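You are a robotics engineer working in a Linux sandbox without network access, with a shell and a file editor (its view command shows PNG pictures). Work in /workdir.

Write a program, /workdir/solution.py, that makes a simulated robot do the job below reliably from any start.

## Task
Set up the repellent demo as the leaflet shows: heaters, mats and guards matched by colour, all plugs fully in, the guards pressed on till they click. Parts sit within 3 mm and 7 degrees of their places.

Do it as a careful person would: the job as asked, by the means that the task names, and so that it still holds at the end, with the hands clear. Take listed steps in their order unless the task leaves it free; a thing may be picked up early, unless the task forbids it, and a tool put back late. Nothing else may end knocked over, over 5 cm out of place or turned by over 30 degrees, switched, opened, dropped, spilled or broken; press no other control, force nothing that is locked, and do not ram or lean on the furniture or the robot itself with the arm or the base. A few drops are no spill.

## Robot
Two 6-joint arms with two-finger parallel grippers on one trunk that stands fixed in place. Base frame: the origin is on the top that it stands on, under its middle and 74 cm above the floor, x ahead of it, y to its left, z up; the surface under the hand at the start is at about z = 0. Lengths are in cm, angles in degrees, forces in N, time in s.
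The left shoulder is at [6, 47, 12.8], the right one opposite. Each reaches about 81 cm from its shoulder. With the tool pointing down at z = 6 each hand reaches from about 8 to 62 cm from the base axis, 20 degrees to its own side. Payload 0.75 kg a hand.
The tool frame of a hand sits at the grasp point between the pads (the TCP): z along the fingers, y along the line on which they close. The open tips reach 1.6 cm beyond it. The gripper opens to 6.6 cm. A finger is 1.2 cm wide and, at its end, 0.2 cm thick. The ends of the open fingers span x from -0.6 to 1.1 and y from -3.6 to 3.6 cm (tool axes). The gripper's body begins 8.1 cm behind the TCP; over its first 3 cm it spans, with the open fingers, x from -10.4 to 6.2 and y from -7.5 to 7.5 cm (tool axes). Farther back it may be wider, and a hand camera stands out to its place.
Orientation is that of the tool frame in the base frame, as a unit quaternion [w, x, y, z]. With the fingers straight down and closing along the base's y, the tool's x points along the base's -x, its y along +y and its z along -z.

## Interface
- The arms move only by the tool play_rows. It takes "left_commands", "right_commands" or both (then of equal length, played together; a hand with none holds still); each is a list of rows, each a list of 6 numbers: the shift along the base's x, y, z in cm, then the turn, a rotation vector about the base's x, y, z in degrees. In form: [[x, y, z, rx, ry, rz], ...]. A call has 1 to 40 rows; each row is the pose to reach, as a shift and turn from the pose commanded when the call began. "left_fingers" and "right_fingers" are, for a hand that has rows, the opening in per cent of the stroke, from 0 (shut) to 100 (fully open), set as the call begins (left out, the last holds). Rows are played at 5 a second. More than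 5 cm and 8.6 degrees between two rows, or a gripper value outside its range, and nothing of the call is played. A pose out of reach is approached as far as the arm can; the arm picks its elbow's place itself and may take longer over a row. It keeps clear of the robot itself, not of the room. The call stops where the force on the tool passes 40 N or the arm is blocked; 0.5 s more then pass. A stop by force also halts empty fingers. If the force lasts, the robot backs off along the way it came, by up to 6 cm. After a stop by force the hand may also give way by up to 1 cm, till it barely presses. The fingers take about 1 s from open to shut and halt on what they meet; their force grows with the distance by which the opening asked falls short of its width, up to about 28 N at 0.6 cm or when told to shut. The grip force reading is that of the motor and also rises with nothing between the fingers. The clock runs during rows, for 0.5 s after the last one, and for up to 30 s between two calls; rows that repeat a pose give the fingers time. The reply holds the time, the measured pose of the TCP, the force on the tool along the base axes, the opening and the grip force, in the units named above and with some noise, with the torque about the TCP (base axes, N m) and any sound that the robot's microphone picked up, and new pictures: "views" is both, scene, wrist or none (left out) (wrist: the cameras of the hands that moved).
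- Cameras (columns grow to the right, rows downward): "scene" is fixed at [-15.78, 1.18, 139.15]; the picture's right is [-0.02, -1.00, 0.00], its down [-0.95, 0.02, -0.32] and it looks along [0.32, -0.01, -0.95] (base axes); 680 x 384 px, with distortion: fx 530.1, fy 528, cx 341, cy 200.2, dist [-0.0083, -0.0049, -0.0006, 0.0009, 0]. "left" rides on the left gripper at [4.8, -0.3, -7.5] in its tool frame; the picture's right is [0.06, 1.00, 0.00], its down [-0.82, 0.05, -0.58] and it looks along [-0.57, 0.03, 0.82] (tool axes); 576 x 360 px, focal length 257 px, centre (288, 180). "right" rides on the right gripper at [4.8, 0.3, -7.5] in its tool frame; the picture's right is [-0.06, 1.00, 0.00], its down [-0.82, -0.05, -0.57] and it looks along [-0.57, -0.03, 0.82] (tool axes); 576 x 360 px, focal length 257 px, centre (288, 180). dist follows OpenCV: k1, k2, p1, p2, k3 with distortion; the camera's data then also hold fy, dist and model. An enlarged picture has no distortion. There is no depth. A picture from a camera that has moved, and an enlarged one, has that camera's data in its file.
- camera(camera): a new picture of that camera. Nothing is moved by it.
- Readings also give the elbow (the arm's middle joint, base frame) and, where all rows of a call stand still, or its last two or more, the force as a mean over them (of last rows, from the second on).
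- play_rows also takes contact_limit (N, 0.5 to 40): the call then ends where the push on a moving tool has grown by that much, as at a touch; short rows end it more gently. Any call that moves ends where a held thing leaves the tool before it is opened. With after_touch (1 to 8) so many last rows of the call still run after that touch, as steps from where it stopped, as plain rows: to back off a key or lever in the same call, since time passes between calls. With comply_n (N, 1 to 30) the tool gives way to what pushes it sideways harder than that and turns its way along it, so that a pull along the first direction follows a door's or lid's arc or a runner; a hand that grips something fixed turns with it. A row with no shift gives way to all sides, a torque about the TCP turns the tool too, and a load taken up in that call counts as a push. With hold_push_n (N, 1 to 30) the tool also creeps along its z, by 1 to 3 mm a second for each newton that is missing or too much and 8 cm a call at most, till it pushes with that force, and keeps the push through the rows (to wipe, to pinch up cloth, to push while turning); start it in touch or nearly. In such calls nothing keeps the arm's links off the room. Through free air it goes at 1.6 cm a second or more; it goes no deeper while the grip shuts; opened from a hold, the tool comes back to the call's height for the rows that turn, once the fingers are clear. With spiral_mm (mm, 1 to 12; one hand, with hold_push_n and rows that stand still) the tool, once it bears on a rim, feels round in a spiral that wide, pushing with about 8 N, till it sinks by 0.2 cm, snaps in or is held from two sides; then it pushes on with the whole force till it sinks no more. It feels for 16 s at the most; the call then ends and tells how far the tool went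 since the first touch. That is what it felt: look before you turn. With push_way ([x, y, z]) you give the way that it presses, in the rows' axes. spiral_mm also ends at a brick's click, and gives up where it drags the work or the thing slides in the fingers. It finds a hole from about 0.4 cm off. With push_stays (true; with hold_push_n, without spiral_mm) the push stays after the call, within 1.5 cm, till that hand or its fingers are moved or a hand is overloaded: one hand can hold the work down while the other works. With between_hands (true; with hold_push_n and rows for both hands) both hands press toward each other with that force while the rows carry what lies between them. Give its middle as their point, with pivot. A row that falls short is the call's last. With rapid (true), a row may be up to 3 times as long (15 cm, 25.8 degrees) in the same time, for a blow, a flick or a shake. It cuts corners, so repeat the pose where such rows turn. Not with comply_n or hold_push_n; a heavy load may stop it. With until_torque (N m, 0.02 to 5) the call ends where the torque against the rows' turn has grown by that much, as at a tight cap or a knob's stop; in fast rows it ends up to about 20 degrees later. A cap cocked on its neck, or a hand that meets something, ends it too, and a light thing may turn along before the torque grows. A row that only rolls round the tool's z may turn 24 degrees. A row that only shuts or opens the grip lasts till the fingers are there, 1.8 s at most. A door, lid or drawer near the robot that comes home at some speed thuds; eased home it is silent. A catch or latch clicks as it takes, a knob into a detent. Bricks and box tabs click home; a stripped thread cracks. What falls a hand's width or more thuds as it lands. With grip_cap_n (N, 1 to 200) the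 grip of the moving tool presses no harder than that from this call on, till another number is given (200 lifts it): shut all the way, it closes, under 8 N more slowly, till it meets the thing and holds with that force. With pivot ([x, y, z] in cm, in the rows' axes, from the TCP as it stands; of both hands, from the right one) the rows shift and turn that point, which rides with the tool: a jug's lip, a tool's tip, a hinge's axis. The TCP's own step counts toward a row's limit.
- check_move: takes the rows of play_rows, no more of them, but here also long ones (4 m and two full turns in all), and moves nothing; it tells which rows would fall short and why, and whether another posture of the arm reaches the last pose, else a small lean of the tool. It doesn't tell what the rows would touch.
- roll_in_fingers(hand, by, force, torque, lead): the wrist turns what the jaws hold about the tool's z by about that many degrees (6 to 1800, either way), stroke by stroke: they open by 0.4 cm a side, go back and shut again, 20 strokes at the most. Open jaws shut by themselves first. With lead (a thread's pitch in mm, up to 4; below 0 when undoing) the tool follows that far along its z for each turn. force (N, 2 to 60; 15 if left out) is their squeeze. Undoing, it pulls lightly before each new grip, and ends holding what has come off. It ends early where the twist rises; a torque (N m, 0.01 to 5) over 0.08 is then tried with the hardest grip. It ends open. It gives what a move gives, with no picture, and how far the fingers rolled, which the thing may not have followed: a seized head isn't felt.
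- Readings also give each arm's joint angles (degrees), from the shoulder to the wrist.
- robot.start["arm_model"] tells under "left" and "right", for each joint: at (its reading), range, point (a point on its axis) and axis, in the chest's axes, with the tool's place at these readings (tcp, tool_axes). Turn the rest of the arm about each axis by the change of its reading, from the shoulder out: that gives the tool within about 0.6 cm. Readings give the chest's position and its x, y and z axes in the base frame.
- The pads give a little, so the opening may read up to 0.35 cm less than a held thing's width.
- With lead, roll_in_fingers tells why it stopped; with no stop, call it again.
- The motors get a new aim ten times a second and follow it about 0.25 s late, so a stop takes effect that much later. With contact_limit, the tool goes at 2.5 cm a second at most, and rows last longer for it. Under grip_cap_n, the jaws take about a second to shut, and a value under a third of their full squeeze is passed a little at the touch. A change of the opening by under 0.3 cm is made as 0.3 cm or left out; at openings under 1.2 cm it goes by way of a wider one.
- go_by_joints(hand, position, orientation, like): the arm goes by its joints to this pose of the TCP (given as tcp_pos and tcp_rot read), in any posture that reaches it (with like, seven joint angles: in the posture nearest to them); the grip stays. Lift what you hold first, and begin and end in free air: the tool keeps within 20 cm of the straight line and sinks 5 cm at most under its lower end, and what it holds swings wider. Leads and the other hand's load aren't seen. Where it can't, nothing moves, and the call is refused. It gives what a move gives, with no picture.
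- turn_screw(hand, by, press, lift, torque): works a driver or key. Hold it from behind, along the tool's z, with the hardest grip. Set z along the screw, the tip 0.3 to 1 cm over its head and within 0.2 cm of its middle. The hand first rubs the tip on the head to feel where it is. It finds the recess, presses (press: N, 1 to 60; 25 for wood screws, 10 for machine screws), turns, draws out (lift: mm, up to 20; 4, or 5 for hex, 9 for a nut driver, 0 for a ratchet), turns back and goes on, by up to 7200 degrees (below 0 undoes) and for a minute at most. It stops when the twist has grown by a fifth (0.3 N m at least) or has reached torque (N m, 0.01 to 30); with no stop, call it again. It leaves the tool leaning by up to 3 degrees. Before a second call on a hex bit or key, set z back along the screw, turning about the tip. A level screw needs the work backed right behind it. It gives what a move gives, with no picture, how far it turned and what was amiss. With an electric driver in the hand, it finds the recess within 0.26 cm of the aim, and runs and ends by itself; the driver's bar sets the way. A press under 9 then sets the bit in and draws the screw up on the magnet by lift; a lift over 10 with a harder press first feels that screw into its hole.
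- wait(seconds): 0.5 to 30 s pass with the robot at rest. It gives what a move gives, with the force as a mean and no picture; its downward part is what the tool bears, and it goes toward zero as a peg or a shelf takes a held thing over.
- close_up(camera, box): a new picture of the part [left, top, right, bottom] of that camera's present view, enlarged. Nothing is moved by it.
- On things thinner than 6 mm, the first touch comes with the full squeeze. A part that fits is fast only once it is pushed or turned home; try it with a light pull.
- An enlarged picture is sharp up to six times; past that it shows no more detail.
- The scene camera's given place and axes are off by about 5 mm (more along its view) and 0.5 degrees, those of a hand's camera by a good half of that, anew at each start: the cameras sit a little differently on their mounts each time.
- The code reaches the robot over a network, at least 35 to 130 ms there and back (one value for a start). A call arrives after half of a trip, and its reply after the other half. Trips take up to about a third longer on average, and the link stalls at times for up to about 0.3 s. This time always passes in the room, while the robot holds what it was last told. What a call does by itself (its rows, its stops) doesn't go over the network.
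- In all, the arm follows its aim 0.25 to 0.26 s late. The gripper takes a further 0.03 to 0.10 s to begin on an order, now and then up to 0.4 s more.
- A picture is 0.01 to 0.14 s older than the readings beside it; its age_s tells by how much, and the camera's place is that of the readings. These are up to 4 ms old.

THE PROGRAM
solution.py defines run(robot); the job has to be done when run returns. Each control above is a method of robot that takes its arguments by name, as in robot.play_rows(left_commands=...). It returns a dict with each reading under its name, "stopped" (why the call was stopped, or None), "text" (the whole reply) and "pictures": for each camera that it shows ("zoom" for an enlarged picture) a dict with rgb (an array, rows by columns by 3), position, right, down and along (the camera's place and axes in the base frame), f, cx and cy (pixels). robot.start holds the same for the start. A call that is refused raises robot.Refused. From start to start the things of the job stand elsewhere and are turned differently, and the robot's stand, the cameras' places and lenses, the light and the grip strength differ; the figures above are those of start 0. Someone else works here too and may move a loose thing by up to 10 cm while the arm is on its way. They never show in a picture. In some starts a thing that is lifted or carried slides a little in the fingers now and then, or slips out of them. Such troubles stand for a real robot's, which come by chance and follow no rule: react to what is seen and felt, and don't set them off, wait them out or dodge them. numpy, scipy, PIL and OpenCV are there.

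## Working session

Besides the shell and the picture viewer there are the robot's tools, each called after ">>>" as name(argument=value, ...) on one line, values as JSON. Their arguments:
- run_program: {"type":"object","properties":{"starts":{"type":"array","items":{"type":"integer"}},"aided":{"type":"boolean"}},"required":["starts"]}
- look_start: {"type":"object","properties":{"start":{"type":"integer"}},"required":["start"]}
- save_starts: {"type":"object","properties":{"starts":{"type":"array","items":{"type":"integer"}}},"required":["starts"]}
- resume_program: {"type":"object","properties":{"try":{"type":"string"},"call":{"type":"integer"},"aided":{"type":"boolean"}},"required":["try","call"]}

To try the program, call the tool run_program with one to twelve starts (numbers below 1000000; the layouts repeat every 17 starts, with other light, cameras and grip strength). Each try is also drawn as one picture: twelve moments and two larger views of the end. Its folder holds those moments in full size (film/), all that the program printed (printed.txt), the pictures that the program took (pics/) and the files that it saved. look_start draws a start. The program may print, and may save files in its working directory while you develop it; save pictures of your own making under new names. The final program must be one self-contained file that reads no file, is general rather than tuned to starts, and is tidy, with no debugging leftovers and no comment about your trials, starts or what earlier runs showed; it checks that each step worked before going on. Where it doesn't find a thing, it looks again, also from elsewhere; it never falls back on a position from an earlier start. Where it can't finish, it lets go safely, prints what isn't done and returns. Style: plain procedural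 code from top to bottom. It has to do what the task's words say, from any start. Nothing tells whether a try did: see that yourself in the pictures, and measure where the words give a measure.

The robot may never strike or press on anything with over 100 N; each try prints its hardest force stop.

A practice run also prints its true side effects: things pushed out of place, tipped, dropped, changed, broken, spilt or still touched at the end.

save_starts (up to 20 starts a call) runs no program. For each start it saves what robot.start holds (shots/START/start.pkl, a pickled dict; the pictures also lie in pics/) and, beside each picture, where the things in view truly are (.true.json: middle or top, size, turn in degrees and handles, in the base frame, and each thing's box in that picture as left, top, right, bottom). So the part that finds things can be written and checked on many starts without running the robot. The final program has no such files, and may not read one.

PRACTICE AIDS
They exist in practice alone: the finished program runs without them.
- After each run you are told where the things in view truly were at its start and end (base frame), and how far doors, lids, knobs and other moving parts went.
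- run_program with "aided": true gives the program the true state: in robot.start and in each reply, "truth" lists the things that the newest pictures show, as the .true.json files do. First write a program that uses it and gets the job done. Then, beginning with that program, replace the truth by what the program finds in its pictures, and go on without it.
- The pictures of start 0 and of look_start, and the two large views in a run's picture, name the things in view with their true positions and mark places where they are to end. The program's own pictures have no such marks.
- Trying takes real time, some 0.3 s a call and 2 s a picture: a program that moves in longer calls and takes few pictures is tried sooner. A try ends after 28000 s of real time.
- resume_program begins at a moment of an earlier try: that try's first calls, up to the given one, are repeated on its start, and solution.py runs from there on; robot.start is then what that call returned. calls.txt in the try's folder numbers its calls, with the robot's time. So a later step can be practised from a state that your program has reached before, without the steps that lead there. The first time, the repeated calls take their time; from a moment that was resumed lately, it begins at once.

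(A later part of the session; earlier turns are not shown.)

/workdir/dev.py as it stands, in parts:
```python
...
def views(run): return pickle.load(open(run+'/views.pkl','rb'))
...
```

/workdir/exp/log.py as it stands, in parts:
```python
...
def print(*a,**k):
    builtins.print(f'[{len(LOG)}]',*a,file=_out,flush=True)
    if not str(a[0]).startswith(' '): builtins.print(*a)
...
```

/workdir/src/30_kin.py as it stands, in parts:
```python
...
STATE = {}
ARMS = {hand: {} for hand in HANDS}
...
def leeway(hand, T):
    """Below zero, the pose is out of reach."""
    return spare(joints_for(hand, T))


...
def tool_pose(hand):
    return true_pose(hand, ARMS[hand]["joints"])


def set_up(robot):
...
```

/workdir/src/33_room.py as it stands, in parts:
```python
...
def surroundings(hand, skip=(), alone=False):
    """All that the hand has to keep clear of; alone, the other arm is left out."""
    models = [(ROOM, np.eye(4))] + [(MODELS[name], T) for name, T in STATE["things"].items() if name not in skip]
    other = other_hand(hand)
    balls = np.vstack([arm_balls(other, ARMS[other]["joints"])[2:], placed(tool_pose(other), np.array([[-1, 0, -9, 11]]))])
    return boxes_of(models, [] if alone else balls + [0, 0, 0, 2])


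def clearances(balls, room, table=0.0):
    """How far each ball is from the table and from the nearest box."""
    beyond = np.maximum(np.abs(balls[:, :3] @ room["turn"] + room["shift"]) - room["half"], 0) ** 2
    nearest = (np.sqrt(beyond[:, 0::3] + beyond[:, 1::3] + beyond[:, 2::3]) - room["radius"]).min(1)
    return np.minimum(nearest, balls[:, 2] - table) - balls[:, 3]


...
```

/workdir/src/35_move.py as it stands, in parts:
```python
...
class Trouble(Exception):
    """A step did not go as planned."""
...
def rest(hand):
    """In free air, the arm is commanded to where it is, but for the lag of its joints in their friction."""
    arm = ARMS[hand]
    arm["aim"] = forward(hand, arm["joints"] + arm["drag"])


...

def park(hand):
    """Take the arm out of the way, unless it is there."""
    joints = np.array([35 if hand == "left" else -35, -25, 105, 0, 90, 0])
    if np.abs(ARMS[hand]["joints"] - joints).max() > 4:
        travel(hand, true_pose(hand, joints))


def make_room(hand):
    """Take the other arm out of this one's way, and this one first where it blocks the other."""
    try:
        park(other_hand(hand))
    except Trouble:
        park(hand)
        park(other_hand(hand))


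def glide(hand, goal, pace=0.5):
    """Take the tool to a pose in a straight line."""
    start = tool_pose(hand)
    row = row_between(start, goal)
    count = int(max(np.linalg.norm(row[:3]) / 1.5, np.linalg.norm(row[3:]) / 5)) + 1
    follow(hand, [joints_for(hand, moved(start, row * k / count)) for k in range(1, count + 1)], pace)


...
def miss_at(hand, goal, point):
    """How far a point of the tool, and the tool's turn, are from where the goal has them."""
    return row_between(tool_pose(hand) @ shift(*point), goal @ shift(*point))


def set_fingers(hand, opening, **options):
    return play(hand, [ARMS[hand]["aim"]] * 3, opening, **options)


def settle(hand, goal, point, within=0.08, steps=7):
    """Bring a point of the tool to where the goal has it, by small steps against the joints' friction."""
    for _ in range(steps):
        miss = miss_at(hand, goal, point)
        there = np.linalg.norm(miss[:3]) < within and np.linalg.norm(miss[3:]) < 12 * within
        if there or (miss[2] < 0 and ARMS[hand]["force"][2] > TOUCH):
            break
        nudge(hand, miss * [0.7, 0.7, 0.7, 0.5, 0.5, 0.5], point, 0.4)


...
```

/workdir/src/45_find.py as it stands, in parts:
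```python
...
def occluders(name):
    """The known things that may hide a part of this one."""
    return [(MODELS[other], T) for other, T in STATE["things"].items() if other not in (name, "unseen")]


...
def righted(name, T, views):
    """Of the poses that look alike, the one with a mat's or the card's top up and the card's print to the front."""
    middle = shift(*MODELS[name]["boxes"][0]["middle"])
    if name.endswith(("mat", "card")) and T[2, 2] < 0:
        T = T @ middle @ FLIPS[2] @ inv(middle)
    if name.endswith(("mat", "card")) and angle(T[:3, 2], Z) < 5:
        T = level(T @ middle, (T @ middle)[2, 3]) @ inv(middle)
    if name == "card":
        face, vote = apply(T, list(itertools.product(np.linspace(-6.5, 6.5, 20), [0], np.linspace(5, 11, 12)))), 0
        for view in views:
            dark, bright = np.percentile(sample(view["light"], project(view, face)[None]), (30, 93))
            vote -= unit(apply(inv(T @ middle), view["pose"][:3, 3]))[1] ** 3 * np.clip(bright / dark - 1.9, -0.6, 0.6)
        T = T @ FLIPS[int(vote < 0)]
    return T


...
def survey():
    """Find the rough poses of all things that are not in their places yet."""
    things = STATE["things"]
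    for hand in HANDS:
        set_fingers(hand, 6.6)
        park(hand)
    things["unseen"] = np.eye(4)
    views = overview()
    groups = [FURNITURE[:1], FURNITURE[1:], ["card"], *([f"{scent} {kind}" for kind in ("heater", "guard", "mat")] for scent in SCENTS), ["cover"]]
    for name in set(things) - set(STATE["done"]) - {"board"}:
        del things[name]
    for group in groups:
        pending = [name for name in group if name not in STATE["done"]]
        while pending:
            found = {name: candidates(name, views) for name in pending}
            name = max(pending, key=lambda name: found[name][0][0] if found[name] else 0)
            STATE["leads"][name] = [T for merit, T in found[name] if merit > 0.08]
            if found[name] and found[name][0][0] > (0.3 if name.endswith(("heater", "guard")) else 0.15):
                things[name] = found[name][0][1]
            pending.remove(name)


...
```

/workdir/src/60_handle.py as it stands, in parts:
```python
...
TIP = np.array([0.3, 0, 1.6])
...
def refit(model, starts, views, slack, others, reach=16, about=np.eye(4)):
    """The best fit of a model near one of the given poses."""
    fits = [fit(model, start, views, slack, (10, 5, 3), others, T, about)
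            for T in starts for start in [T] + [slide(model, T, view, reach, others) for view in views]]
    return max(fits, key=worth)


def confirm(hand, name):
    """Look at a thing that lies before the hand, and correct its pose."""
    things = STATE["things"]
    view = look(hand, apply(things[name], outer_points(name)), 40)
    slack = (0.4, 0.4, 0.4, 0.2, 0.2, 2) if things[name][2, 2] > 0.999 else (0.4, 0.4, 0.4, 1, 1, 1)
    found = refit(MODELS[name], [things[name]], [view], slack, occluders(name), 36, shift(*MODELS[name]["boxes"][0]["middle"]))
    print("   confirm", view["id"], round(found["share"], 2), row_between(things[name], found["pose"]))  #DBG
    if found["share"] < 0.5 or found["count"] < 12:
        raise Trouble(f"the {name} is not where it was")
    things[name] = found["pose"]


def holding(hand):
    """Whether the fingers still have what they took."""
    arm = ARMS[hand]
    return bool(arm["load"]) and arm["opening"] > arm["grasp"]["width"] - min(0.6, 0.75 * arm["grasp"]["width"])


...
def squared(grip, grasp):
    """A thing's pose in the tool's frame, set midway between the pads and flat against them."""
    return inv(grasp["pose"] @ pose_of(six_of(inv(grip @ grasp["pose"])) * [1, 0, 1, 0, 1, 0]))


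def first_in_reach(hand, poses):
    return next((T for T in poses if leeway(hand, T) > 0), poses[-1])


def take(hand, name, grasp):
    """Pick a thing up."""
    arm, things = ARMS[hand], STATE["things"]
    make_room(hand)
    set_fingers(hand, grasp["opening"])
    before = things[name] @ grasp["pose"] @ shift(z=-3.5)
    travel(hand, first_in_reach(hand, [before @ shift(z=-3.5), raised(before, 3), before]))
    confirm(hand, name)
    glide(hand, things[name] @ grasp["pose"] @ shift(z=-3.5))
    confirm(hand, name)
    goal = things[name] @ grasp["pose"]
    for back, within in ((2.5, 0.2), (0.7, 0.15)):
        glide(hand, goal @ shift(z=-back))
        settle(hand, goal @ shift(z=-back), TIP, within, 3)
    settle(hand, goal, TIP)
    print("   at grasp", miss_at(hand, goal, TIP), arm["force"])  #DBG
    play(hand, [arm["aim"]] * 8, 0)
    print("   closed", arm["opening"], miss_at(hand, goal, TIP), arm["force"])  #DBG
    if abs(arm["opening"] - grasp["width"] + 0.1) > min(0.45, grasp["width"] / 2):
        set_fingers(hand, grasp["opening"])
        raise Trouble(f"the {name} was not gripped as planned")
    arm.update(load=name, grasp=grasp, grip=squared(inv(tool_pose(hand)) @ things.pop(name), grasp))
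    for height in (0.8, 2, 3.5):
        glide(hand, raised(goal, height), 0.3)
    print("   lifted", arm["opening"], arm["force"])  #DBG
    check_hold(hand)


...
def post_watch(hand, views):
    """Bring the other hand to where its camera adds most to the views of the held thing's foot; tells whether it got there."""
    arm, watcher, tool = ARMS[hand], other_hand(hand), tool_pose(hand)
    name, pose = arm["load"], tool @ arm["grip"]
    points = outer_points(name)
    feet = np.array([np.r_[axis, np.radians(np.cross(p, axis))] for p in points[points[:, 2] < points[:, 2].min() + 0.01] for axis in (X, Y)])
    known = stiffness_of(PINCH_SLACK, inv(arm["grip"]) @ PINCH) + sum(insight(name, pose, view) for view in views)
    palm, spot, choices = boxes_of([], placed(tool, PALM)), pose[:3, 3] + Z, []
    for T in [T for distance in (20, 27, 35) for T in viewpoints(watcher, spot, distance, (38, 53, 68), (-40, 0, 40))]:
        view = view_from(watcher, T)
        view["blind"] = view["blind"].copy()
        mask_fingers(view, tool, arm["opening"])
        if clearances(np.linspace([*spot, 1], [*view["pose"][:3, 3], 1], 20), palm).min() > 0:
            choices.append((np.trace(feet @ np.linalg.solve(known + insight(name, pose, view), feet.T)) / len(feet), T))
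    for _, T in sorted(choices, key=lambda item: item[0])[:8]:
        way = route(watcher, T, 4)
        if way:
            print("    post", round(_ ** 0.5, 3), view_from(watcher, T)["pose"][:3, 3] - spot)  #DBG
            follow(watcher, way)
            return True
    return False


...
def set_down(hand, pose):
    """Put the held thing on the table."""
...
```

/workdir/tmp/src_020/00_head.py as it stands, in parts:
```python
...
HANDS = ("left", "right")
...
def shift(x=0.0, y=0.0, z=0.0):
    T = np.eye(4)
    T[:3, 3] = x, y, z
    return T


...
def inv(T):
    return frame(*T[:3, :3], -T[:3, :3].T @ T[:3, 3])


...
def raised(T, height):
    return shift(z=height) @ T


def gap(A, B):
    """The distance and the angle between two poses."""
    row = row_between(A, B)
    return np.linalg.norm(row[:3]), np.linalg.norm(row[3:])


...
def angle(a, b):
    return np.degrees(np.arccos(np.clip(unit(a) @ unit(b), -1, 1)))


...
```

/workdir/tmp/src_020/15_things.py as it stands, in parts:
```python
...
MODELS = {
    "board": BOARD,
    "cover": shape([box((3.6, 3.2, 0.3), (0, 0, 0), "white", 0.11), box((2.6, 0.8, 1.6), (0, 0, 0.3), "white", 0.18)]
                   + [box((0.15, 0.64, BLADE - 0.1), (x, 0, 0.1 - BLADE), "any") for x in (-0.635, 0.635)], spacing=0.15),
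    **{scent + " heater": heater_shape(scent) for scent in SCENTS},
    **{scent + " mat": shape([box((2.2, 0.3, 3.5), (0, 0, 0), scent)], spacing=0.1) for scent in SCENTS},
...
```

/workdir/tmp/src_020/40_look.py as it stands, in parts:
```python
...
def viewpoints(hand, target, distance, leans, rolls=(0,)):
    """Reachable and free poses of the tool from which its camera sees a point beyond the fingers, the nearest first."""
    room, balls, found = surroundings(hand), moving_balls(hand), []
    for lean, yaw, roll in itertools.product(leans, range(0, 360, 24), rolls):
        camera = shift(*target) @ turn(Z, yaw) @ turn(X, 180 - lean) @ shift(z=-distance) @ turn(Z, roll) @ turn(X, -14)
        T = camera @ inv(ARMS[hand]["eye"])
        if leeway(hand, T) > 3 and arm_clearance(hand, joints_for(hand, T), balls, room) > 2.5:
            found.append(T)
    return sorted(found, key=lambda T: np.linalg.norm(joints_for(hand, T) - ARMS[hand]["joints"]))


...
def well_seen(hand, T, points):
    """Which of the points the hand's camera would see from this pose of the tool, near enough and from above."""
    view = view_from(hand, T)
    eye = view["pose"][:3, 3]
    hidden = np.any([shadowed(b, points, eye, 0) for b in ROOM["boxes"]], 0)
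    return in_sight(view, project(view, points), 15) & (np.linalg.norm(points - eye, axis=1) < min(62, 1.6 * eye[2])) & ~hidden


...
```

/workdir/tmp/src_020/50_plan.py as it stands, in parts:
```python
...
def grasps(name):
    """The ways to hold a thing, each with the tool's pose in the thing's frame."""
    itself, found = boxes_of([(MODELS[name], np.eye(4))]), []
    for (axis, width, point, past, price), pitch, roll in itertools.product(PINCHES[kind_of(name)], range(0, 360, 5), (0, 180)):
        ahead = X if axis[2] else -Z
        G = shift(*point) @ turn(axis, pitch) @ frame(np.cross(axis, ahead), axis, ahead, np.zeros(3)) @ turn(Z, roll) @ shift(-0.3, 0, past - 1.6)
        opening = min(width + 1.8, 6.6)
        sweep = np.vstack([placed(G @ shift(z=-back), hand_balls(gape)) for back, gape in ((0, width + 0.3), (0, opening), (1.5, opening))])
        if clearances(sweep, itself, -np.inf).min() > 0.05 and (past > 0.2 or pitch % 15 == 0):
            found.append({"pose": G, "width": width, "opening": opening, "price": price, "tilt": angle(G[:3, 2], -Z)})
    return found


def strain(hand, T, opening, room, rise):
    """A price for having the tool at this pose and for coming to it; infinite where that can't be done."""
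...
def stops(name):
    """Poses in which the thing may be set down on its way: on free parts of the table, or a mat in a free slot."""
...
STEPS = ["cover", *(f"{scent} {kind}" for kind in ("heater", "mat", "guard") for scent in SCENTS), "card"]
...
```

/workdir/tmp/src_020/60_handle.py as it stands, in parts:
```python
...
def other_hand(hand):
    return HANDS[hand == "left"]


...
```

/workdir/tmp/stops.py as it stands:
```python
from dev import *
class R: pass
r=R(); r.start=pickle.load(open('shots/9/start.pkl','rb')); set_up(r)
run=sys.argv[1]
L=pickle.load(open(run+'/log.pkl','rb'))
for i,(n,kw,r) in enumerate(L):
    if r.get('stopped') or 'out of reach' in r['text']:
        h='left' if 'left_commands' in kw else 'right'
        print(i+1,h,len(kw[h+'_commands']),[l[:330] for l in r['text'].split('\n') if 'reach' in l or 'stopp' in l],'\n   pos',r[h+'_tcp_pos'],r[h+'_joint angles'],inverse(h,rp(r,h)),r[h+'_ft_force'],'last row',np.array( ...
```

```bash
cd /workdir; cp -r src tmp/src_024; python3 - <<'E'
import re
def sub(f,a,b):
    s=open(f).read(); assert s.count(a)==1,(f,a,s.count(a)); open(f,'w').write(s.replace(a,b))
sub('src/40_look.py','if leeway(hand, T) > 3 and arm_clearance','if T[2, 3] > 8 and leeway(hand, T) > 3 and arm_clearance')
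sub('src/60_handle.py','''        if clearances(np.linspace([*spot, 1], [*view["pose"][:3, 3], 1], 20), palm).min() > 0:
''','''        eye = view["pose"][:3, 3]
        new = all(angle(eye - spot, earlier["pose"][:3, 3] - spot) > 30 for earlier in views[1:])
        if new and clearances(np.linspace([*spot, 1], [*eye, 1], 20), palm).min() > 0:
''')
sub('src/35_move.py','''        park(hand)
        park(other_hand(hand))
''','''        park(hand)
        park(other_hand(hand))
    open_fingers(other_hand(hand))
''')
sub('src/35_move.py','''def settle(hand''','''def open_fingers(hand):
    if ARMS[hand]["opening"] < 6.4:
        set_fingers(hand, 6.6)


def settle(hand''')
sub('src/45_find.py','''        set_fingers(hand, 6.6)
        park(hand)
''','''        make_room(hand)
''')
sub('src/45_find.py','''    make_room(hand)
    set_fingers(hand, 6.6)
''','''    make_room(hand)
    open_fingers(hand)
''')
sub('src/50_plan.py','opening = min(width + 1.8, 6.6)','opening = min(width + (3.7 if name == "card" else 1.8), 6.6)')
sub('src/60_handle.py','''    found = refit(MODELS[name], [things[name]], [view], slack, occluders(name), 36, shift(*MODELS[name]["boxes"][0]["middle"]))
''','''    middle = shift(*MODELS[name]["boxes"][0]["middle"])
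    reach = int(min(36, 0.8 * view["focal"][0] / gap(view["pose"], things[name] @ middle)[0]))
    found = refit(MODELS[name], [things[name]], [view], slack, occluders(name), reach, middle)
''')
sub('src/60_handle.py','''    for back, within in ((2.5, 0.2), (0.7, 0.15)):
        glide(hand, goal @ shift(z=-back))
        settle(hand, goal @ shift(z=-back), TIP, within, 3)
    settle(hand, goal, TIP)
    print("   at grasp", miss_at(hand, goal, TIP), arm["force"])  #DBG
''','''    for back, within in ((2.5, 0.2), (0.7, 0.15)):
        glide(hand, goal @ shift(z=-back))
        settle(hand, goal @ shift(z=-back), TIP, within, 3)
    settle(hand, goal, TIP)
    print("   at grasp", miss_at(hand, goal, TIP), arm["force"])  #DBG
    if np.linalg.norm(miss_at(hand, goal, TIP)[:3]) > 0.5:
        raise Trouble(f"the fingers met something on their way to the {name}")
''')
E
cat > src/70_run.py <<'E'

# ---------------------------------------------------------------- the job

def spare_place(hand):
    """A pose in which the held thing can be left."""
    arm = ARMS[hand]
    name, room = arm["load"], surroundings(hand, alone=True)
    poses = [arm["origin"]] + stops(name)
    prices = [strain(hand, T @ inv(arm["grip"]), arm["grasp"]["opening"], room, 3.5) for T in poses]
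    return poses[np.argmin(prices)]


def back_off(hand):
    """Take a hand that is low, or that holds something, up and out of touch."""
    arm, tool = ARMS[hand], tool_pose(hand)
    rest(hand)
    if arm["load"] and not holding(hand):
        arm["load"] = None
    if tool[2, 3] < 15 or arm["load"]:
        back = tool @ shift(z=-4)
        glide(hand, first_in_reach(hand, [raised(tool, 4), back] if arm["load"] else [back, raised(tool, 4), tool]), 0.4)


def clear_hands():
    """Put down whatever is held, and take both arms out of the way."""
    for hand in HANDS:
        back_off(hand)
    for hand in HANDS:
        if ARMS[hand]["load"]:
            park(other_hand(hand))
            set_down(hand, spare_place(hand))
    for hand in HANDS:
        make_room(hand)


def attempt(step, *arguments):
    """Do a step, and after each mishap clear the hands and begin it anew; tells whether it was done."""
    STATE.update(clicked=False, failed=[])
    for count in range(7):
        STATE["tried"] = np.eye(4)
        try:
            if count:
                clear_hands()
            step(*arguments)
            return True
        except (Trouble, STATE["robot"].Refused) as trouble:
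            print(f"Trouble: {trouble}.")
            STATE["failed"].append(STATE["tried"])
    return False


def run(robot):
    set_up(robot)
    if attempt(calibrate) and attempt(survey):
        for name in STEPS:
            if not attempt(place, name):
                break
    attempt(clear_hands)
    missing = [name for name in STEPS if name not in STATE["done"]]
    print("Not in place: " + ", ".join(missing) + "." if missing else "The demo is set up.")
E
python3 - <<'E'
def sub(f,a,b):
    s=open(f).read(); assert s.count(a)==1,(f,a,s.count(a)); open(f,'w').write(s.replace(a,b))
sub('/workdir/src/60_handle.py','''arm.update(load=name, grasp=grasp, grip=squared(inv(tool_pose(hand)) @ things.pop(name), grasp))''','''arm.update(load=name, grasp=grasp, origin=things[name], grip=squared(inv(tool_pose(hand)) @ things.pop(name), grasp))''')
E
./build exp/none.py; cat dev.py; cat py par; cat tmp/t4.py
```

```text
1839 solution.py
import json, glob, pickle, sys, time
for _f in sorted(glob.glob('/workdir/src/*.py')): exec(compile(open(_f).read(),_f,'exec'))
from geo import loadpic
from mont import mont
np.set_printoptions(precision=2,suppress=True,linewidth=200)
def lv(path):
    p=loadpic(path); return make_view(p,camera_pose(p))
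def draw(view,items,s=2,crop=None):
    im=cv2.resize(np.clip(view['rgb'][...,::-1]*140,0,255).astype('u1'),None,fx=s,fy=s,interpolation=cv2.INTER_CUBIC)
    b=cv2.resize(view['blind'],None,fx=s,fy=s,interpolation=cv2.INTER_NEAREST)>0
    im[b,0]=np.minimum(im[b,0].astype(int)+60,255)
    allp=[]
    for it in items:
        m,T=it[:2]; e=visible_edges(m,T,view,it[2] if len(it)>2 else ())
        if not len(e['index']): continue
        off,sc=edge_scores(m,e,view,3); f=(np.minimum(sc/.4,1)/(1+(off/1.3)**4)).max(1)
        for p,q in zip(e['pixel'],f):
            cv2.circle(im,tuple(np.round(((p+.5)*s-.5)*16).astype(int)),16,(0,255,0) if q>.5 else (0,0,255),-1,cv2.LINE_AA,4)
        allp.append(e['pixel'])
    if crop and allp:
        a=np.vstack(allp)*s; c=(a.max(0)+a.min(0))/2; h=max((a.max(0)-a.min(0)).max()/2*crop,20)
        im=cv2.getRectSubPix(im,(int(2*h),int(2*h)),tuple(c))
    return im
def bundle(build,par,free,obs,iters=6,slack=(5,5,5,20,20,20),reach=4):
    """obs: list of [T,view]; jointly refines poses and named parameters"""
    par=dict(par)
    for it in range(iters):
        m=build(par); H=np.eye(len(free))/.3**2; g=np.zeros(len(free)); res=[]
        ms=[build({**par,k:par[k]+1e-4}) for k in free]
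        for o in obs:
            T,v=o[:2]; r=fit(m,T,[v],slack,(reach,3),o[2] if len(o)>2 else ()); T=o[0]=r['pose']
            e=visible_edges(m,T,v,o[2] if len(o)>2 else ()); off,sc=edge_scores(m,e,v,reach); w=max(1.,reach*.7**(it+1))
            me=sc**2/(1+(off/w)**2)**2; b=me.argmax(1); rows=np.arange(len(b)); W=me[rows,b]; d=off[rows,b]; i=e['index']
            D=np.zeros((len(i),len(free)))
            for j,m2 in enumerate(ms):
                if m2['point'].shape!=m['point'].shape: continue
                D[:,j]=(((m2['point'][i]-m['point'][i])*e['slope'][:,:3]).sum(1)+(m2['radius'][i]-m['radius'][i])*np.linalg.norm(e['slope'][:,:3],axis=1))/1e-4
            J=e['slope']; A=J.T@(W[:,None]*J)+np.diag(1/np.square(slack)); B=J.T@(W[:,None]*D); Ai=np.linalg.inv(A)
            H+=D.T@(W[:,None]*D)-B.T@Ai@B; g+=D.T@(W*d)-B.T@Ai@(J.T@(W*d)); res.append((r['share'],np.sqrt((W*d*d).sum()/(W.sum()+1e-9))))
        dx=np.linalg.solve(H,g)
        for k,x in zip(free,dx): par[k]+=x
    sd=np.sqrt(np.diag(np.linalg.inv(H)))
    print(' '.join(f'{k}={par[k]:.3f}({s:.3f})' for k,s in zip(free,sd))); print('share,rms',np.array(res).T)
    return par
def rp(r,h):
    q=r[h+'_tcp_rot']; T=shift(*r[h+'_tcp_pos']); T[:3,:3]=Rotation.from_quat([q[1],q[2],q[3],q[0]]).as_matrix(); return T
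def reload_view(v):
    w=make_view(dict(rgb=np.clip(v['rgb'].astype('f4')*120,0,255),f=v['focal'][0],cx=v['centre'][0]+.5,cy=v['centre'][1]+.5),v['pose']); w['blind']=v['blind']; w['tool']=v.get('tool'); return w
def shots(run):
    S,tr,b=pickle.load(open(run+'/shots.pkl','rb')); return [(t,reload_view(v)) for t,h,v in S],tr,b
def views(run): return pickle.load(open(run+'/views.pkl','rb'))
def getview(d):
    v=make_view({**d['pic'],'rgb':cv2.imdecode(d['pic']['rgb'],1)},d['pose']); v['cam']='scene'
    for h,a in d['arms'].items():
        ARMS[h].update(a)
    for h,a in d['arms'].items():
        if np.linalg.norm(tool_pose(h)[:3,3]-d['pose'][:3,3])<11: mask_fingers(v,tool_pose(h),a['opening']); v['tool']=tool_pose(h); v['cam']=h
    STATE['things']=dict(d['things']); v['robot']=robot_balls(v['cam']); return v
def truth(run):
    out={}
    for n,kw,r in pickle.load(open(run+'/log.pkl','rb')):
        for t in r.get('truth') or []: out[t['name'].replace('repellent ','').replace('socket ','').replace('scent ','')]=t
    return out
def layout(n):
    out={}
    for f in glob.glob(f'/workdir/shots/{n%17}/pics/*.true.json'):
        j=json.load(open(f))
        for t in (j['things'] if isinstance(j,dict) else j): out[t['name'].replace('repellent ','').replace('socket ','').replace('scent ','')]=t
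    return out
#!/bin/bash
export OMP_NUM_THREADS=1 OPENBLAS_NUM_THREADS=1
PYTHONPATH=/workdir:$PYTHONPATH exec python3 "$@"
#!/bin/bash
./py $1 0 $2 > tmp/o1 2>&1 & ./py $1 1 $2 > tmp/o2 2>&1; wait; cat tmp/o1 tmp/o2
from dev import *
for r in [r for r in sorted(glob.glob('runs/015_*')) if r[-2:] not in ('17','29')][int(sys.argv[1])::2]:
    V=[d for d in views(r) if 'name' in d]; t={**layout(int(r[-2:])),**truth(r)}; out=[]; P={}
    f=f'tmp/poses{r[-2:]}.pkl'
    getview(V[0]); board=STATE['things']['board']
    for h in ('plug holder','mat holder'): P[h]=shift(*t[h]['centre'][:2],0)@turn(Z,t[h]['yaw'])
    q=t['leaflet']; P['leaflet']=shift(*q['centre'][:2],0)@turn(Z,q['yaw'])@shift(y=-9.6)@turn(X,-28); P['board']=board
    import os
    if os.path.exists(f): P=pickle.load(open(f,'rb'))
    else:
      for name in STEPS:
        q=t[name]
        if kind_of(name) in('mat','card'): P[name]=shift(*q['centre'][:2],q['foot_top_z'][0])@turn(Z,q['yaw']); continue
        vs=[getview(d) for d in V if d['name'].replace('socket ','')==name]; STATE['things']=dict(P)
        if vs: T=closest_pose(name,vs,shift(*q['centre']))[0]
        else: T=turn(Z,q['yaw'])@turn(Y,q['tilt'])
        O=outer_points(name); P[name]=shift(*(q['centre']-apply(T,(O.max(0)+O.min(0))/2)))@T
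      pickle.dump(P,open(f,'wb'))
    STATE.update(things=dict(P),done=[]); t0=time.time()
    for name in STEPS:
        s=f"{name[:1]}{name.split()[-1][:3]}"
        for k in range(4):
            try: hand,g,goal,final=plan(name)
            except Trouble: s+=' NONE'; goal=STATE['things'][host_of(name)]@seat_on_host(name); final=True; STATE['things'][name]=goal; break
            T=goal@g['pose']
            s+=f" {hand[0].upper()}{g['width']:g}p{g['tilt']:.0f}{'u' if T[2,0]>0.05 else 'd'}"+(f"({STATE['price']:.0f})" if final else f"@{goal[0,3]:.0f},{goal[1,3]:.0f}")
            STATE['things'][name]=goal
            if final: break
        STATE['done'].append(name); out.append(s)
    print(r[-2:],board[:2,3].round(),' | '.join(out),f'{time.time()-t0:.0f}s')
```

>>> run_program(starts=[42,43,44,45,46,47])

```text
start 42: the program ran to its end; ended at 1539 s after 990 calls; force stops 0; side effects: none; picture: runs/025_start42/film.png
truly, at the start (base frame, cm): lemon repellent mat middle [37.3, -41.8, 3.3], turned -59.0 degrees; iris repellent mat middle [31.7, -32.4, 3.3], turned -59.0 degrees; rose repellent mat middle [34.5, -37.1, 3.3], turned -59.0 degrees; scent card middle [39.9, -33.8, 6.7], turned -59.0 degrees; lemon heater middle [14.4, 22.5, 2.2], turned 144.0 degrees; iris heater middle [42.3, 43.1, 2.2], turned -30.0 degrees; iris guard middle [20.0, -30.8, 0.9], turned -175.0 degrees; rose heater middle [17.0, 32.1, 2.2], turned 28.0 degrees; socket cover middle [17.8, 12.1, 1.8], turned 165.0 degrees; plug holder middle [32.0, 30.0, 1.2], turned -90.0 degrees; leaflet middle [60.0, -1.7, 13.3], turned -90.0 degrees; mat holder middle [36.9, -35.6, 1.3], turned -59.0 degrees
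truly, at the end (base frame, cm): lemon repellent mat middle [32.0, 11.7, 8.2], turned -90.0 degrees; scent card middle [38.4, 0.0, 7.1], turned -90.0 degrees; lemon heater middle [32.0, 11.7, 5.5], turned 91.0 degrees; lemon guard middle [32.0, 11.7, 9.1], turned -90.0 degrees; iris heater middle [32.0, 3.9, 5.5], turned 90.0 degrees; iris guard middle [32.0, 3.9, 9.1], turned 90.0 degrees; rose heater middle [32.0, -11.7, 5.5], turned 90.0 degrees; rose guard middle [32.0, -11.7, 9.1], turned 90.0 degrees; socket cover middle [32.0, -3.9, 4.4], turned -90.0 degrees; mat holder middle [36.6, -35.8, 1.3], turned -60.0 degrees; plug holder middle [32.0, 30.0, 1.2], turned -90.0 degrees
cover left width 0.8 tilt 10 final True 1.3 call 90
lemon heater left width 5.2 tilt 55 final True 6.0 call 161
iris heater left width 5.2 tilt 35 final True 3.6 call 236
rose heater left width 5.2 tilt 30 final True 3.3 call 303
lemon mat right width 0.3 tilt 35 final True 3.5 call 381
iris mat right width 0.3 tilt 15 final True 2.4 call 469
rose mat right width 0.3 tilt 0 final True 2.2 call 541
lemon guard right width 3.6 tilt 55 final False 8.9 call 625
lemon guard left width 3.6 tilt 0 final True 1.0 call 667
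iris guard right width 3.6 tilt 50 final True 8.7 call 729
rose guard right width 3.6 tilt 45 final True 7.7 call 797
card right width 0.3 tilt 15 final True 1.0 call 864
The demo is set up.

start 43: the program ran to its end; ended at 1683 s after 1134 calls; force stops 0; side effects: none; picture: runs/025_start43/film.png
truly, at the start (base frame, cm): lemon repellent mat middle [33.4, -44.8, 3.3], turned -76.0 degrees; iris repellent mat middle [30.8, -34.1, 3.3], turned -76.0 degrees; rose repellent mat middle [32.1, -39.5, 3.3], turned -76.0 degrees; scent card middle [38.3, -38.0, 6.7], turned -76.0 degrees; lemon heater middle [11.9, 19.9, 3.7], turned -94.0 degrees; lemon guard middle [6.4, -30.4, 0.9], turned 105.0 degrees; iris heater middle [41.9, 24.7, 2.2], turned -117.0 degrees; iris guard middle [23.9, -35.9, 0.9], turned 172.0 degrees; rose heater middle [30.1, 43.7, 2.2], turned -17.0 degrees; rose guard middle [19.4, -27.8, 0.9], turned 163.0 degrees; socket cover middle [40.9, 2.0, 1.8], turned 93.0 degrees; plug holder middle [20.1, 21.4, 1.2], turned -70.0 degrees; leaflet middle [60.8, -3.5, 13.3], turned -105.0 degrees; mat holder middle [34.9, -38.8, 1.3], turned -76.0 degrees
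truly, at the end (base frame, cm): scent card middle [33.0, -5.0, 7.1], turned -90.0 degrees; lemon heater middle [27.0, 6.7, 5.5], turned -90.0 degrees; lemon guard middle [27.0, 6.7, 9.1], turned 90.0 degrees; iris heater middle [27.0, -1.1, 5.5], turned 90.0 degrees; iris guard middle [27.0, -1.1, 9.1], turned 90.0 degrees; rose heater middle [27.0, -16.7, 5.5], turned 90.0 degrees; rose guard middle [27.0, -16.7, 9.1], turned 90.0 degrees; socket cover middle [27.0, -8.9, 4.4], turned -90.0 degrees; mat holder middle [34.8, -38.8, 1.3], turned -77.0 degrees
cover right width 0.8 tilt 15 final True 1.7 call 87
lemon heater left width 5.2 tilt 0 final True 0.9 call 173
iris heater left width 5.2 tilt 30 final True 2.6 call 255
rose heater left width 5.2 tilt 95 final False 8.1 call 382
rose heater left width 5.2 tilt 40 final True 4.3 call 422
lemon mat right width 0.3 tilt 35 final True 3.3 call 508
iris mat right width 0.3 tilt 0 final True 2.1 call 588
rose mat right width 0.3 tilt 0 final True 2.8 call 672
lemon guard right width 3.6 tilt 45 final True 7.0 call 745
iris guard right width 3.6 tilt 90 final False 9.4 call 834
iris guard right width 3.6 tilt 35 final True 5.1 call 875
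rose guard right width 3.6 tilt 90 final False 10.4 call 936
rose guard right width 3.6 tilt 35 final True 4.9 call 978
card right width 0.3 tilt 5 final True 0.5 call 1037
Trouble: the card is not fully in.
The demo is set up.

start 44: the program ran to its end; ended at 2206 s after 1463 calls; force stops 1, the hardest at 44 N; side effects: none; picture: runs/025_start44/film.png
truly, at the start (base frame, cm): lemon repellent mat middle [40.3, -34.0, 3.3], turned -78.0 degrees; iris repellent mat middle [37.9, -23.3, 3.3], turned -78.0 degrees; rose repellent mat middle [39.1, -28.6, 3.3], turned -78.0 degrees; scent card middle [45.2, -27.3, 6.7], turned -78.0 degrees; lemon heater middle [18.4, 21.8, 2.2], turned -53.0 degrees; lemon guard middle [22.8, -26.2, 0.9], turned -11.0 degrees; iris heater middle [54.5, 22.1, 2.2], turned -81.0 degrees; iris guard middle [11.3, -27.7, 0.9], turned 23.0 degrees; rose heater middle [24.4, 46.8, 2.2], turned 86.0 degrees; rose guard middle [8.2, -18.7, 0.9], turned 156.0 degrees; socket cover middle [47.6, 1.2, 1.8], turned -97.0 degrees; plug holder middle [32.0, 30.0, 1.2], turned -90.0 degrees; mat holder middle [41.8, -28.0, 1.3], turned -78.0 degrees; leaflet middle [63.7, -6.2, 13.3], turned -97.0 degrees
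truly, at the end (base frame, cm): lemon repellent mat middle [32.0, 11.7, 8.2], turned -90.0 degrees; iris repellent mat middle [32.0, 3.9, 8.2], turned 90.0 degrees; rose repellent mat middle [32.0, -11.7, 8.2], turned -90.0 degrees; scent card middle [38.4, 0.0, 7.1], turned -90.0 degrees; lemon heater middle [32.0, 11.7, 5.5], turned 90.0 degrees; lemon guard middle [32.0, 11.7, 9.1], turned 90.0 degrees; iris heater middle [32.0, 3.9, 5.5], turned 90.0 degrees; iris guard middle [32.0, 3.9, 9.1], turned 90.0 degrees; rose heater middle [32.0, -11.7, 5.5], turned 91.0 degrees; rose guard middle [32.0, -11.7, 9.1], turned 91.0 degrees; socket cover middle [32.0, -3.9, 4.4], turned -90.0 degrees; plug holder middle [32.0, 30.0, 1.2], turned -90.0 degrees; mat holder middle [41.8, -28.0, 1.3], turned -78.0 degrees
cover right width 0.8 tilt 25 final True 2.4 call 87
lemon heater left width 5.2 tilt 105 final False 6.6 call 204
lemon heater left width 5.2 tilt 30 final True 3.1 call 244
iris heater left width 5.2 tilt 30 final True 2.6 call 320
rose heater left width 5.2 tilt 50 final True 5.9 call 396
lemon mat right width 0.3 tilt 35 final True 3.5 call 517
iris mat right width 0.3 tilt 35 final True 3.8 call 581
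rose mat right width 0.3 tilt 0 final True 1.6 call 662
lemon guard right width 3.6 tilt 60 final False 7.9 call 738
lemon guard left width 3.6 tilt 0 final True 1.0 call 788
iris guard right width 3.6 tilt 90 final False 11.0 call 857
iris guard right width 3.6 tilt 35 final True 5.7 call 895
Trouble: the iris guard doesn't go in.
Trouble: the left arm has no free way.
iris guard right width 1.8 tilt 15 final True 1.5 call 1160
rose guard right width 3.6 tilt 90 final False 10.4 call 1254
rose guard right width 3.6 tilt 35 final True 4.8 call 1307
card right width 0.3 tilt 15 final True 1.1 call 1382
The demo is set up.

start 45: the program ran to its end; ended at 1728 s after 1072 calls; force stops 0; side effects: none; picture: runs/025_start45/film.png
truly, at the start (base frame, cm): iris repellent mat middle [30.3, -33.5, 3.3], turned -75.0 degrees; rose repellent mat middle [31.7, -38.8, 3.3], turned -75.0 degrees; scent card middle [37.8, -37.1, 6.7], turned -75.0 degrees; lemon heater middle [24.9, 15.9, 2.6], turned -81.0 degrees; lemon guard middle [8.9, -24.4, 0.9], turned 88.0 degrees; iris heater middle [42.0, 20.5, 2.2], turned -79.0 degrees; iris guard middle [9.4, -33.7, 0.9], turned -79.0 degrees; rose heater middle [47.7, 29.8, 2.2], turned 157.0 degrees; rose guard middle [8.8, -13.1, 0.9], turned 59.0 degrees; socket cover middle [27.1, 37.5, 1.8], turned -159.0 degrees; plug holder middle [27.0, 25.0, 1.2], turned -90.0 degrees; leaflet middle [60.7, -4.5, 13.3], turned -90.0 degrees; mat holder middle [34.4, -38.0, 1.3], turned -75.0 degrees
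truly, at the end (base frame, cm): lemon repellent mat middle [27.0, 6.7, 8.2], turned -90.0 degrees; scent card middle [33.3, -5.0, 7.1], turned -90.0 degrees; lemon heater middle [27.0, 6.7, 5.5], turned 89.0 degrees; lemon guard middle [27.0, 6.7, 9.1], turned 90.0 degrees; iris heater middle [27.0, -1.1, 5.5], turned 90.0 degrees; iris guard middle [27.0, -1.1, 9.1], turned 90.0 degrees; rose heater middle [27.0, -16.7, 5.5], turned -90.0 degrees; rose guard middle [27.0, -16.7, 9.1], turned 90.0 degrees; socket cover middle [27.0, -8.9, 4.4], turned 90.0 degrees; mat holder middle [34.6, -38.0, 1.3], turned -74.0 degrees; plug holder middle [27.0, 25.2, 1.2], turned -90.0 degrees
cover left width 0.8 tilt 15 final True 1.8 call 87
lemon heater left width 5.2 tilt 95 final False 8.1 call 160
lemon heater left width 5.2 tilt 30 final True 3.1 call 200
iris heater left width 5.2 tilt 50 final True 6.4 call 267
rose heater left width 5.2 tilt 90 final False 7.0 call 340
rose heater right width 5.2 tilt 30 final True 3.0 call 379
lemon mat right width 0.3 tilt 15 final True 3.1 call 481
Trouble: the fingers met something on their way to the lemon mat.
lemon mat right width 0.3 tilt 10 final True 2.2 call 505
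iris mat right width 0.3 tilt 0 final True 1.7 call 580
rose mat right width 0.3 tilt 0 final True 1.5 call 660
lemon guard right width 3.6 tilt 35 final True 4.7 call 753
iris guard right width 2.9 tilt 90 final False 15.2 call 818
iris guard left width 3.6 tilt 50 final True 8.2 call 858
rose guard right width 3.6 tilt 40 final True 5.3 call 919
card right width 0.3 tilt 5 final True 0.5 call 986
Trouble: the card is not where it was.
card right width 0.3 tilt 0 final True 0.6 call 1001
The demo is set up.

start 46: the program ran to its end; ended at 1565 s after 1023 calls; force stops 0; side effects: none; picture: runs/025_start46/film.png
truly, at the start (base frame, cm): lemon repellent mat middle [35.8, -40.3, 3.3], turned -90.0 degrees; iris repellent mat middle [35.8, -29.3, 3.3], turned -90.0 degrees; rose repellent mat middle [35.8, -34.8, 3.3], turned -90.0 degrees; scent card middle [42.1, -34.8, 6.7], turned -90.0 degrees; lemon heater middle [30.3, 20.9, 2.8], turned 151.0 degrees; lemon guard middle [26.2, -36.5, 0.9], turned -98.0 degrees; iris heater middle [40.3, 27.8, 3.6], turned 111.0 degrees; iris guard middle [13.1, -31.5, 0.9], turned 177.0 degrees; rose heater middle [41.1, 42.2, 2.2], turned -96.0 degrees; rose guard middle [29.2, -25.9, 0.9], turned 31.0 degrees; socket cover middle [7.7, 6.2, 1.8], turned 31.0 degrees; plug holder middle [32.0, 30.0, 1.2], turned -90.0 degrees; mat holder middle [38.6, -34.8, 1.3], turned -90.0 degrees; leaflet middle [62.0, -4.2, 13.3], turned -72.0 degrees
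truly, at the end (base frame, cm): lemon repellent mat middle [32.0, 11.7, 8.2], turned -90.0 degrees; scent card middle [38.0, 0.0, 7.1], turned -90.0 degrees; lemon heater middle [32.0, 11.7, 5.5], turned -90.0 degrees; lemon guard middle [32.0, 11.7, 9.1], turned 90.0 degrees; iris heater middle [32.0, 3.9, 5.5], turned 90.0 degrees; iris guard middle [32.0, 3.9, 9.1], turned 91.0 degrees; rose heater middle [32.0, -11.7, 5.5], turned 90.0 degrees; rose guard middle [32.0, -11.7, 9.1], turned 90.0 degrees; socket cover middle [32.0, -3.9, 4.4], turned 90.0 degrees; mat holder middle [38.3, -34.8, 1.3], turned -91.0 degrees; plug holder middle [31.9, 30.0, 1.2], turned -90.0 degrees
cover right width 0.8 tilt 0 final True 1.2 call 88
lemon heater left width 4.4 tilt 10 final True 1.8 call 184
iris heater left width 5.2 tilt 0 final True 0.9 call 250
rose heater left width 5.2 tilt 30 final True 2.7 call 324
lemon mat right width 0.3 tilt 35 final True 3.5 call 412
iris mat right width 0.3 tilt 15 final True 2.7 call 489
rose mat right width 0.3 tilt 0 final True 2.7 call 573
lemon guard right width 3.6 tilt 80 final False 10.3 call 652
lemon guard left width 3.6 tilt 35 final True 4.4 call 694
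iris guard right width 3.6 tilt 45 final True 5.4 call 764
rose guard right width 3.6 tilt 90 final False 9.2 call 828
rose guard right width 3.6 tilt 35 final True 4.7 call 871
card right width 0.3 tilt 15 final True 1.0 call 947
The demo is set up.

start 47: the program ran to its end; ended at 1621 s after 1122 calls; force stops 1, the hardest at 58 N; side effects: none; picture: runs/025_start47/film.png
truly, at the start (base frame, cm): lemon repellent mat middle [40.7, -36.4, 3.3], turned -60.0 degrees; iris repellent mat middle [35.2, -26.9, 3.3], turned -60.0 degrees; rose repellent mat middle [38.0, -31.6, 3.3], turned -60.0 degrees; scent card middle [43.4, -28.4, 6.7], turned -60.0 degrees; lemon heater middle [12.3, 13.5, 2.2], turned 15.0 degrees; lemon guard middle [16.4, -26.8, 0.9], turned -145.0 degrees; iris heater middle [35.4, 32.7, 3.7], turned -89.0 degrees; iris guard middle [20.3, -36.5, 0.9], turned 62.0 degrees; rose heater middle [15.8, 34.5, 2.2], turned 107.0 degrees; rose guard middle [16.3, -17.4, 0.9], turned 106.0 degrees; socket cover middle [43.9, 31.2, 1.8], turned 164.0 degrees; plug holder middle [31.0, 28.1, 1.2], turned -89.0 degrees; leaflet middle [59.6, 6.6, 13.3], turned -95.0 degrees; mat holder middle [40.4, -30.2, 1.3], turned -60.0 degrees
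truly, at the end (base frame, cm): lemon repellent mat middle [32.0, 11.7, 8.2], turned -90.0 degrees; scent card middle [38.0, 0.0, 7.1], turned -90.0 degrees; lemon heater middle [32.0, 11.7, 5.5], turned 91.0 degrees; lemon guard middle [32.0, 11.7, 9.1], turned -90.0 degrees; iris heater middle [32.0, 3.9, 5.5], turned -91.0 degrees; iris guard middle [32.0, 3.9, 9.1], turned 90.0 degrees; rose heater middle [32.0, -11.7, 5.5], turned 91.0 degrees; rose guard middle [32.0, -11.7, 9.1], turned 90.0 degrees; socket cover middle [32.0, -3.9, 4.4], turned -90.0 degrees; plug holder middle [31.0, 28.1, 1.2], turned -89.0 degrees; mat holder middle [40.3, -30.3, 1.3], turned -60.0 degrees
cover left width 0.8 tilt 10 final True 1.4 call 89
lemon heater left width 5.2 tilt 50 final True 5.7 call 163
iris heater left width 5.2 tilt 0 final True 1.0 call 236
rose heater left width 5.2 tilt 50 final True 5.2 call 310
lemon mat right width 0.3 tilt 35 final True 3.3 call 400
iris mat right width 0.3 tilt 15 final True 2.5 call 470
rose mat right width 0.3 tilt 0 final True 1.8 call 550
lemon guard right width 3.6 tilt 60 final False 6.0 call 625
lemon guard left width 3.6 tilt 0 final True 1.0 call 670
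iris guard right width 3.6 tilt 45 final True 6.3 call 856
rose guard right width 3.6 tilt 55 final True 7.0 call 981
card right width 0.3 tilt 15 final True 1.0 call 1051
The demo is set up.
```

```bash
cd /workdir; ./py tmp/stops.py runs/025_start47; ./py tmp/stops.py runs/025_start44; awk -F'[][]' '$2>=670 && $2<=985' runs/025_start47/trace.txt | grep -v "     lower" | cut -c1-190 | head -90
```

```text
392 left 33 ['stopped in row 2 (left hand): the force on the tool passed its limit at 58 N (the readings are from after the stop); the commanded pose is now the measured one'] 
   pos [32.3, -8.33, 6.98] [56.8, 33.7, 0.0, 86.1, 61.5, 28.1, -80.9] [-56.79  44.89  74.87 -61.78  28.15  81.04] [-1.6, -0.2, -1.6] last row [-10.6   66.55  18.42  22.78  44.91 118.33]
471 left 34 ['stopped in row 2 (left hand): the force on the tool passed its limit at 44 N (the readings are from after the stop); the commanded pose is now the measured one'] 
   pos [31.41, -8.66, 6.35] [57.8, 34.3, 0.0, 85.5, 58.9, 28.4, -75.7] [-57.84  45.48  74.34 -58.92  28.33  75.65] [0.9, -1.3, 0.4] last row [ -9.56  66.85  19.32  23.2   42.43 118.28]
[670]   inspect lemon guard [115, 116] 0.94 [16.27  0.55 -0.14] tilt 0
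[670] lemon guard left width 3.6 tilt 0 final True 1.0 call 670
[674]    confirm 117 0.86 [-0.21 -0.23  0.14 -0.04 -0.01  0.14]
[677]    confirm 118 0.89 [-0.04 -0.01 -0.01 -0.06 -0.02 -0.04]
[692]    at grasp [ 0.05 -0.04  0.08 -0.17 -0.01 -0.05] [-2.   7.  -0.8]
[693]    closed 3.47 [ 0.05  0.04  0.05 -0.16 -0.01 -0.15] [-1.3  5.4  0.5]
[696]    lifted 3.47 [ 0.9  1.6 -5.4]
[700]     host 119 0.83 348 [ 0.01 -0.22 -0.04 -0.06  0.24 -0.09]
[700]     post 0.039 [ -5.2  -24.49  10.11]
[703]     host 120 0.8 300 [-0.33  0.2  -0.01 -0.24  0.87  0.39]
[703]     post 0.035 [-18.66 -10.77  27.58]
[706]     host 121 0.79 529 [-0.17  0.15  0.07 -0.08  0.66 -0.01]
[706]     held 0.73 270 slid [-0.16 -0.12  0.04  0.02 -0.14  0.04] off [ 0.03  0.25  3.68 -0.16 -0.36  0.09]
[720]   blocked lemon guard [ 0.03  0.11 -0.53  0.3  -0.05  0.19]
[732]   blocked lemon guard [-0.03  0.1  -0.56  0.44  0.3   0.08]
[747]   blocked lemon guard [-0.13  0.   -0.66  0.55  0.4   0.08]
[760]   blocked lemon guard [ 0.08 -0.   -0.66  0.67  0.39  0.32]
[772]   blocked lemon guard [-0.05  0.15 -0.57  0.44  0.29  0.19]
[789]   blocked lemon guard [-0.13 -0.1  -0.65  0.78  0.49  0.21]
[801]   blocked lemon guard [ 0.21 -0.01 -0.68  0.47  0.54 -0.26]
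[802]   not in lemon guard
[806]     host 122 0.82 356 [ 0.01 -0.17 -0.02 -0.    0.27 -0.08]
[806]     post 0.039 [ -5.2  -24.49  10.11]
[809]     host 123 0.81 302 [-0.33  0.15 -0.   -0.23  0.83  0.42]
[809]     post 0.035 [-18.66 -10.77  27.58]
[812]     host 124 0.82 605 [-0.17  0.15  0.09 -0.09  0.7  -0.06]
[812]     held 0.51 180 slid [-0.03  0.06  0.03 -0.07  1.    0.1 ] off [ 0.21  0.    4.61 -0.59  0.39 -0.02]
[838]     host 125 0.79 223 [-0.04 -0.24 -0.08 -0.14  0.16 -0.14]
[840]     host 126 0.79 481 [-0.18  0.13  0.03 -0.13  0.56 -0.01]
[840]     held 0.82 243 slid [ 0.08 -0.01 -0.12  0.04 -1.37  0.09] off [ 0.05 -0.06  0.1  -0.45 -1.63  0.18]
[841]      push 17 0.0 [ 2.5 -2.4 16.1] None
[842]      push 21 -0.01 [-1.  -0.2 15.5] None
[843]      push 25 0.0 [ 0.8 -1.2 21. ] snap
[856]   inspect iris guard [127, 128] 0.92 [ 18.78 -36.15   0.77] tilt 90
[856] iris guard right width 3.6 tilt 45 final True 6.3 call 856
[860]    confirm 129 0.96 [0.04 0.04 0.13 0.22 0.23 0.06]
[863]    confirm 130 0.87 [ 0.04 -0.   -0.03  0.09  0.02 -0.02]
[875]    at grasp [-0.06 -0.01 -0.    0.01  0.28  0.22] [14.4 -4.3  8.3]
[876]    closed 3.5 [ 0.46 -0.11  0.01 -0.22 -0.42  0.09] [ 3.4 -1.3  4. ]
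[879]    lifted 3.5 [-2.5  0.  -5.5]
[884]     host 131 0.82 245 [ 0.02  0.26 -0.01  0.27  0.66 -0.03]
[884]     post 0.042 [ 8.77 19.7  16.25]
[887]     host 132 0.68 554 [-0.11  0.21 -0.33 -0.02  0.74 -0.38]
[887]     post 0.036 [-8.76 19.69 27.58]
[890]     host 133 0.8 575 [-0.    0.1   0.06 -0.23  0.57  0.13]
[890]     held 0.66 245 slid [0.18 0.06 0.33 0.14 1.61 0.05] off [-0.07 -0.39  2.7  -1.57  1.27  0.14]
[908]   blocked iris guard [-0.   -0.06 -0.48 -1.17  0.72  0.1 ]
[928]   blocked iris guard [-0.03 -0.04 -0.56 -0.76  0.84  0.05]
[945]   blocked iris guard [-0.02 -0.09 -0.65 -0.32  0.71 -0.87]
[965]     host 134 0.73 159 [ 0.04  0.26 -0.05  0.31  0.68 -0.1 ]
[967]     host 135 0.76 526 [ 0.    0.08  0.03 -0.27  0.67  0.14]
[967]     held 0.65 103 slid [ 0.18  0.05  0.24 -0.05  3.86 -0.01] off [-0.08  0.04 -0.18  1.01  3.27  0.12]
[968]      push 15 0.0 [-0.7 -4.9 10.6] None
[969]      push 19 0.01 [ 4.8 10.4 16.5] snap
[981]   inspect rose guard [136, 137] 0.92 [ 14.61 -17.93   0.89] tilt 90
[981] rose guard right width 3.6 tilt 55 final True 7.0 call 981
```

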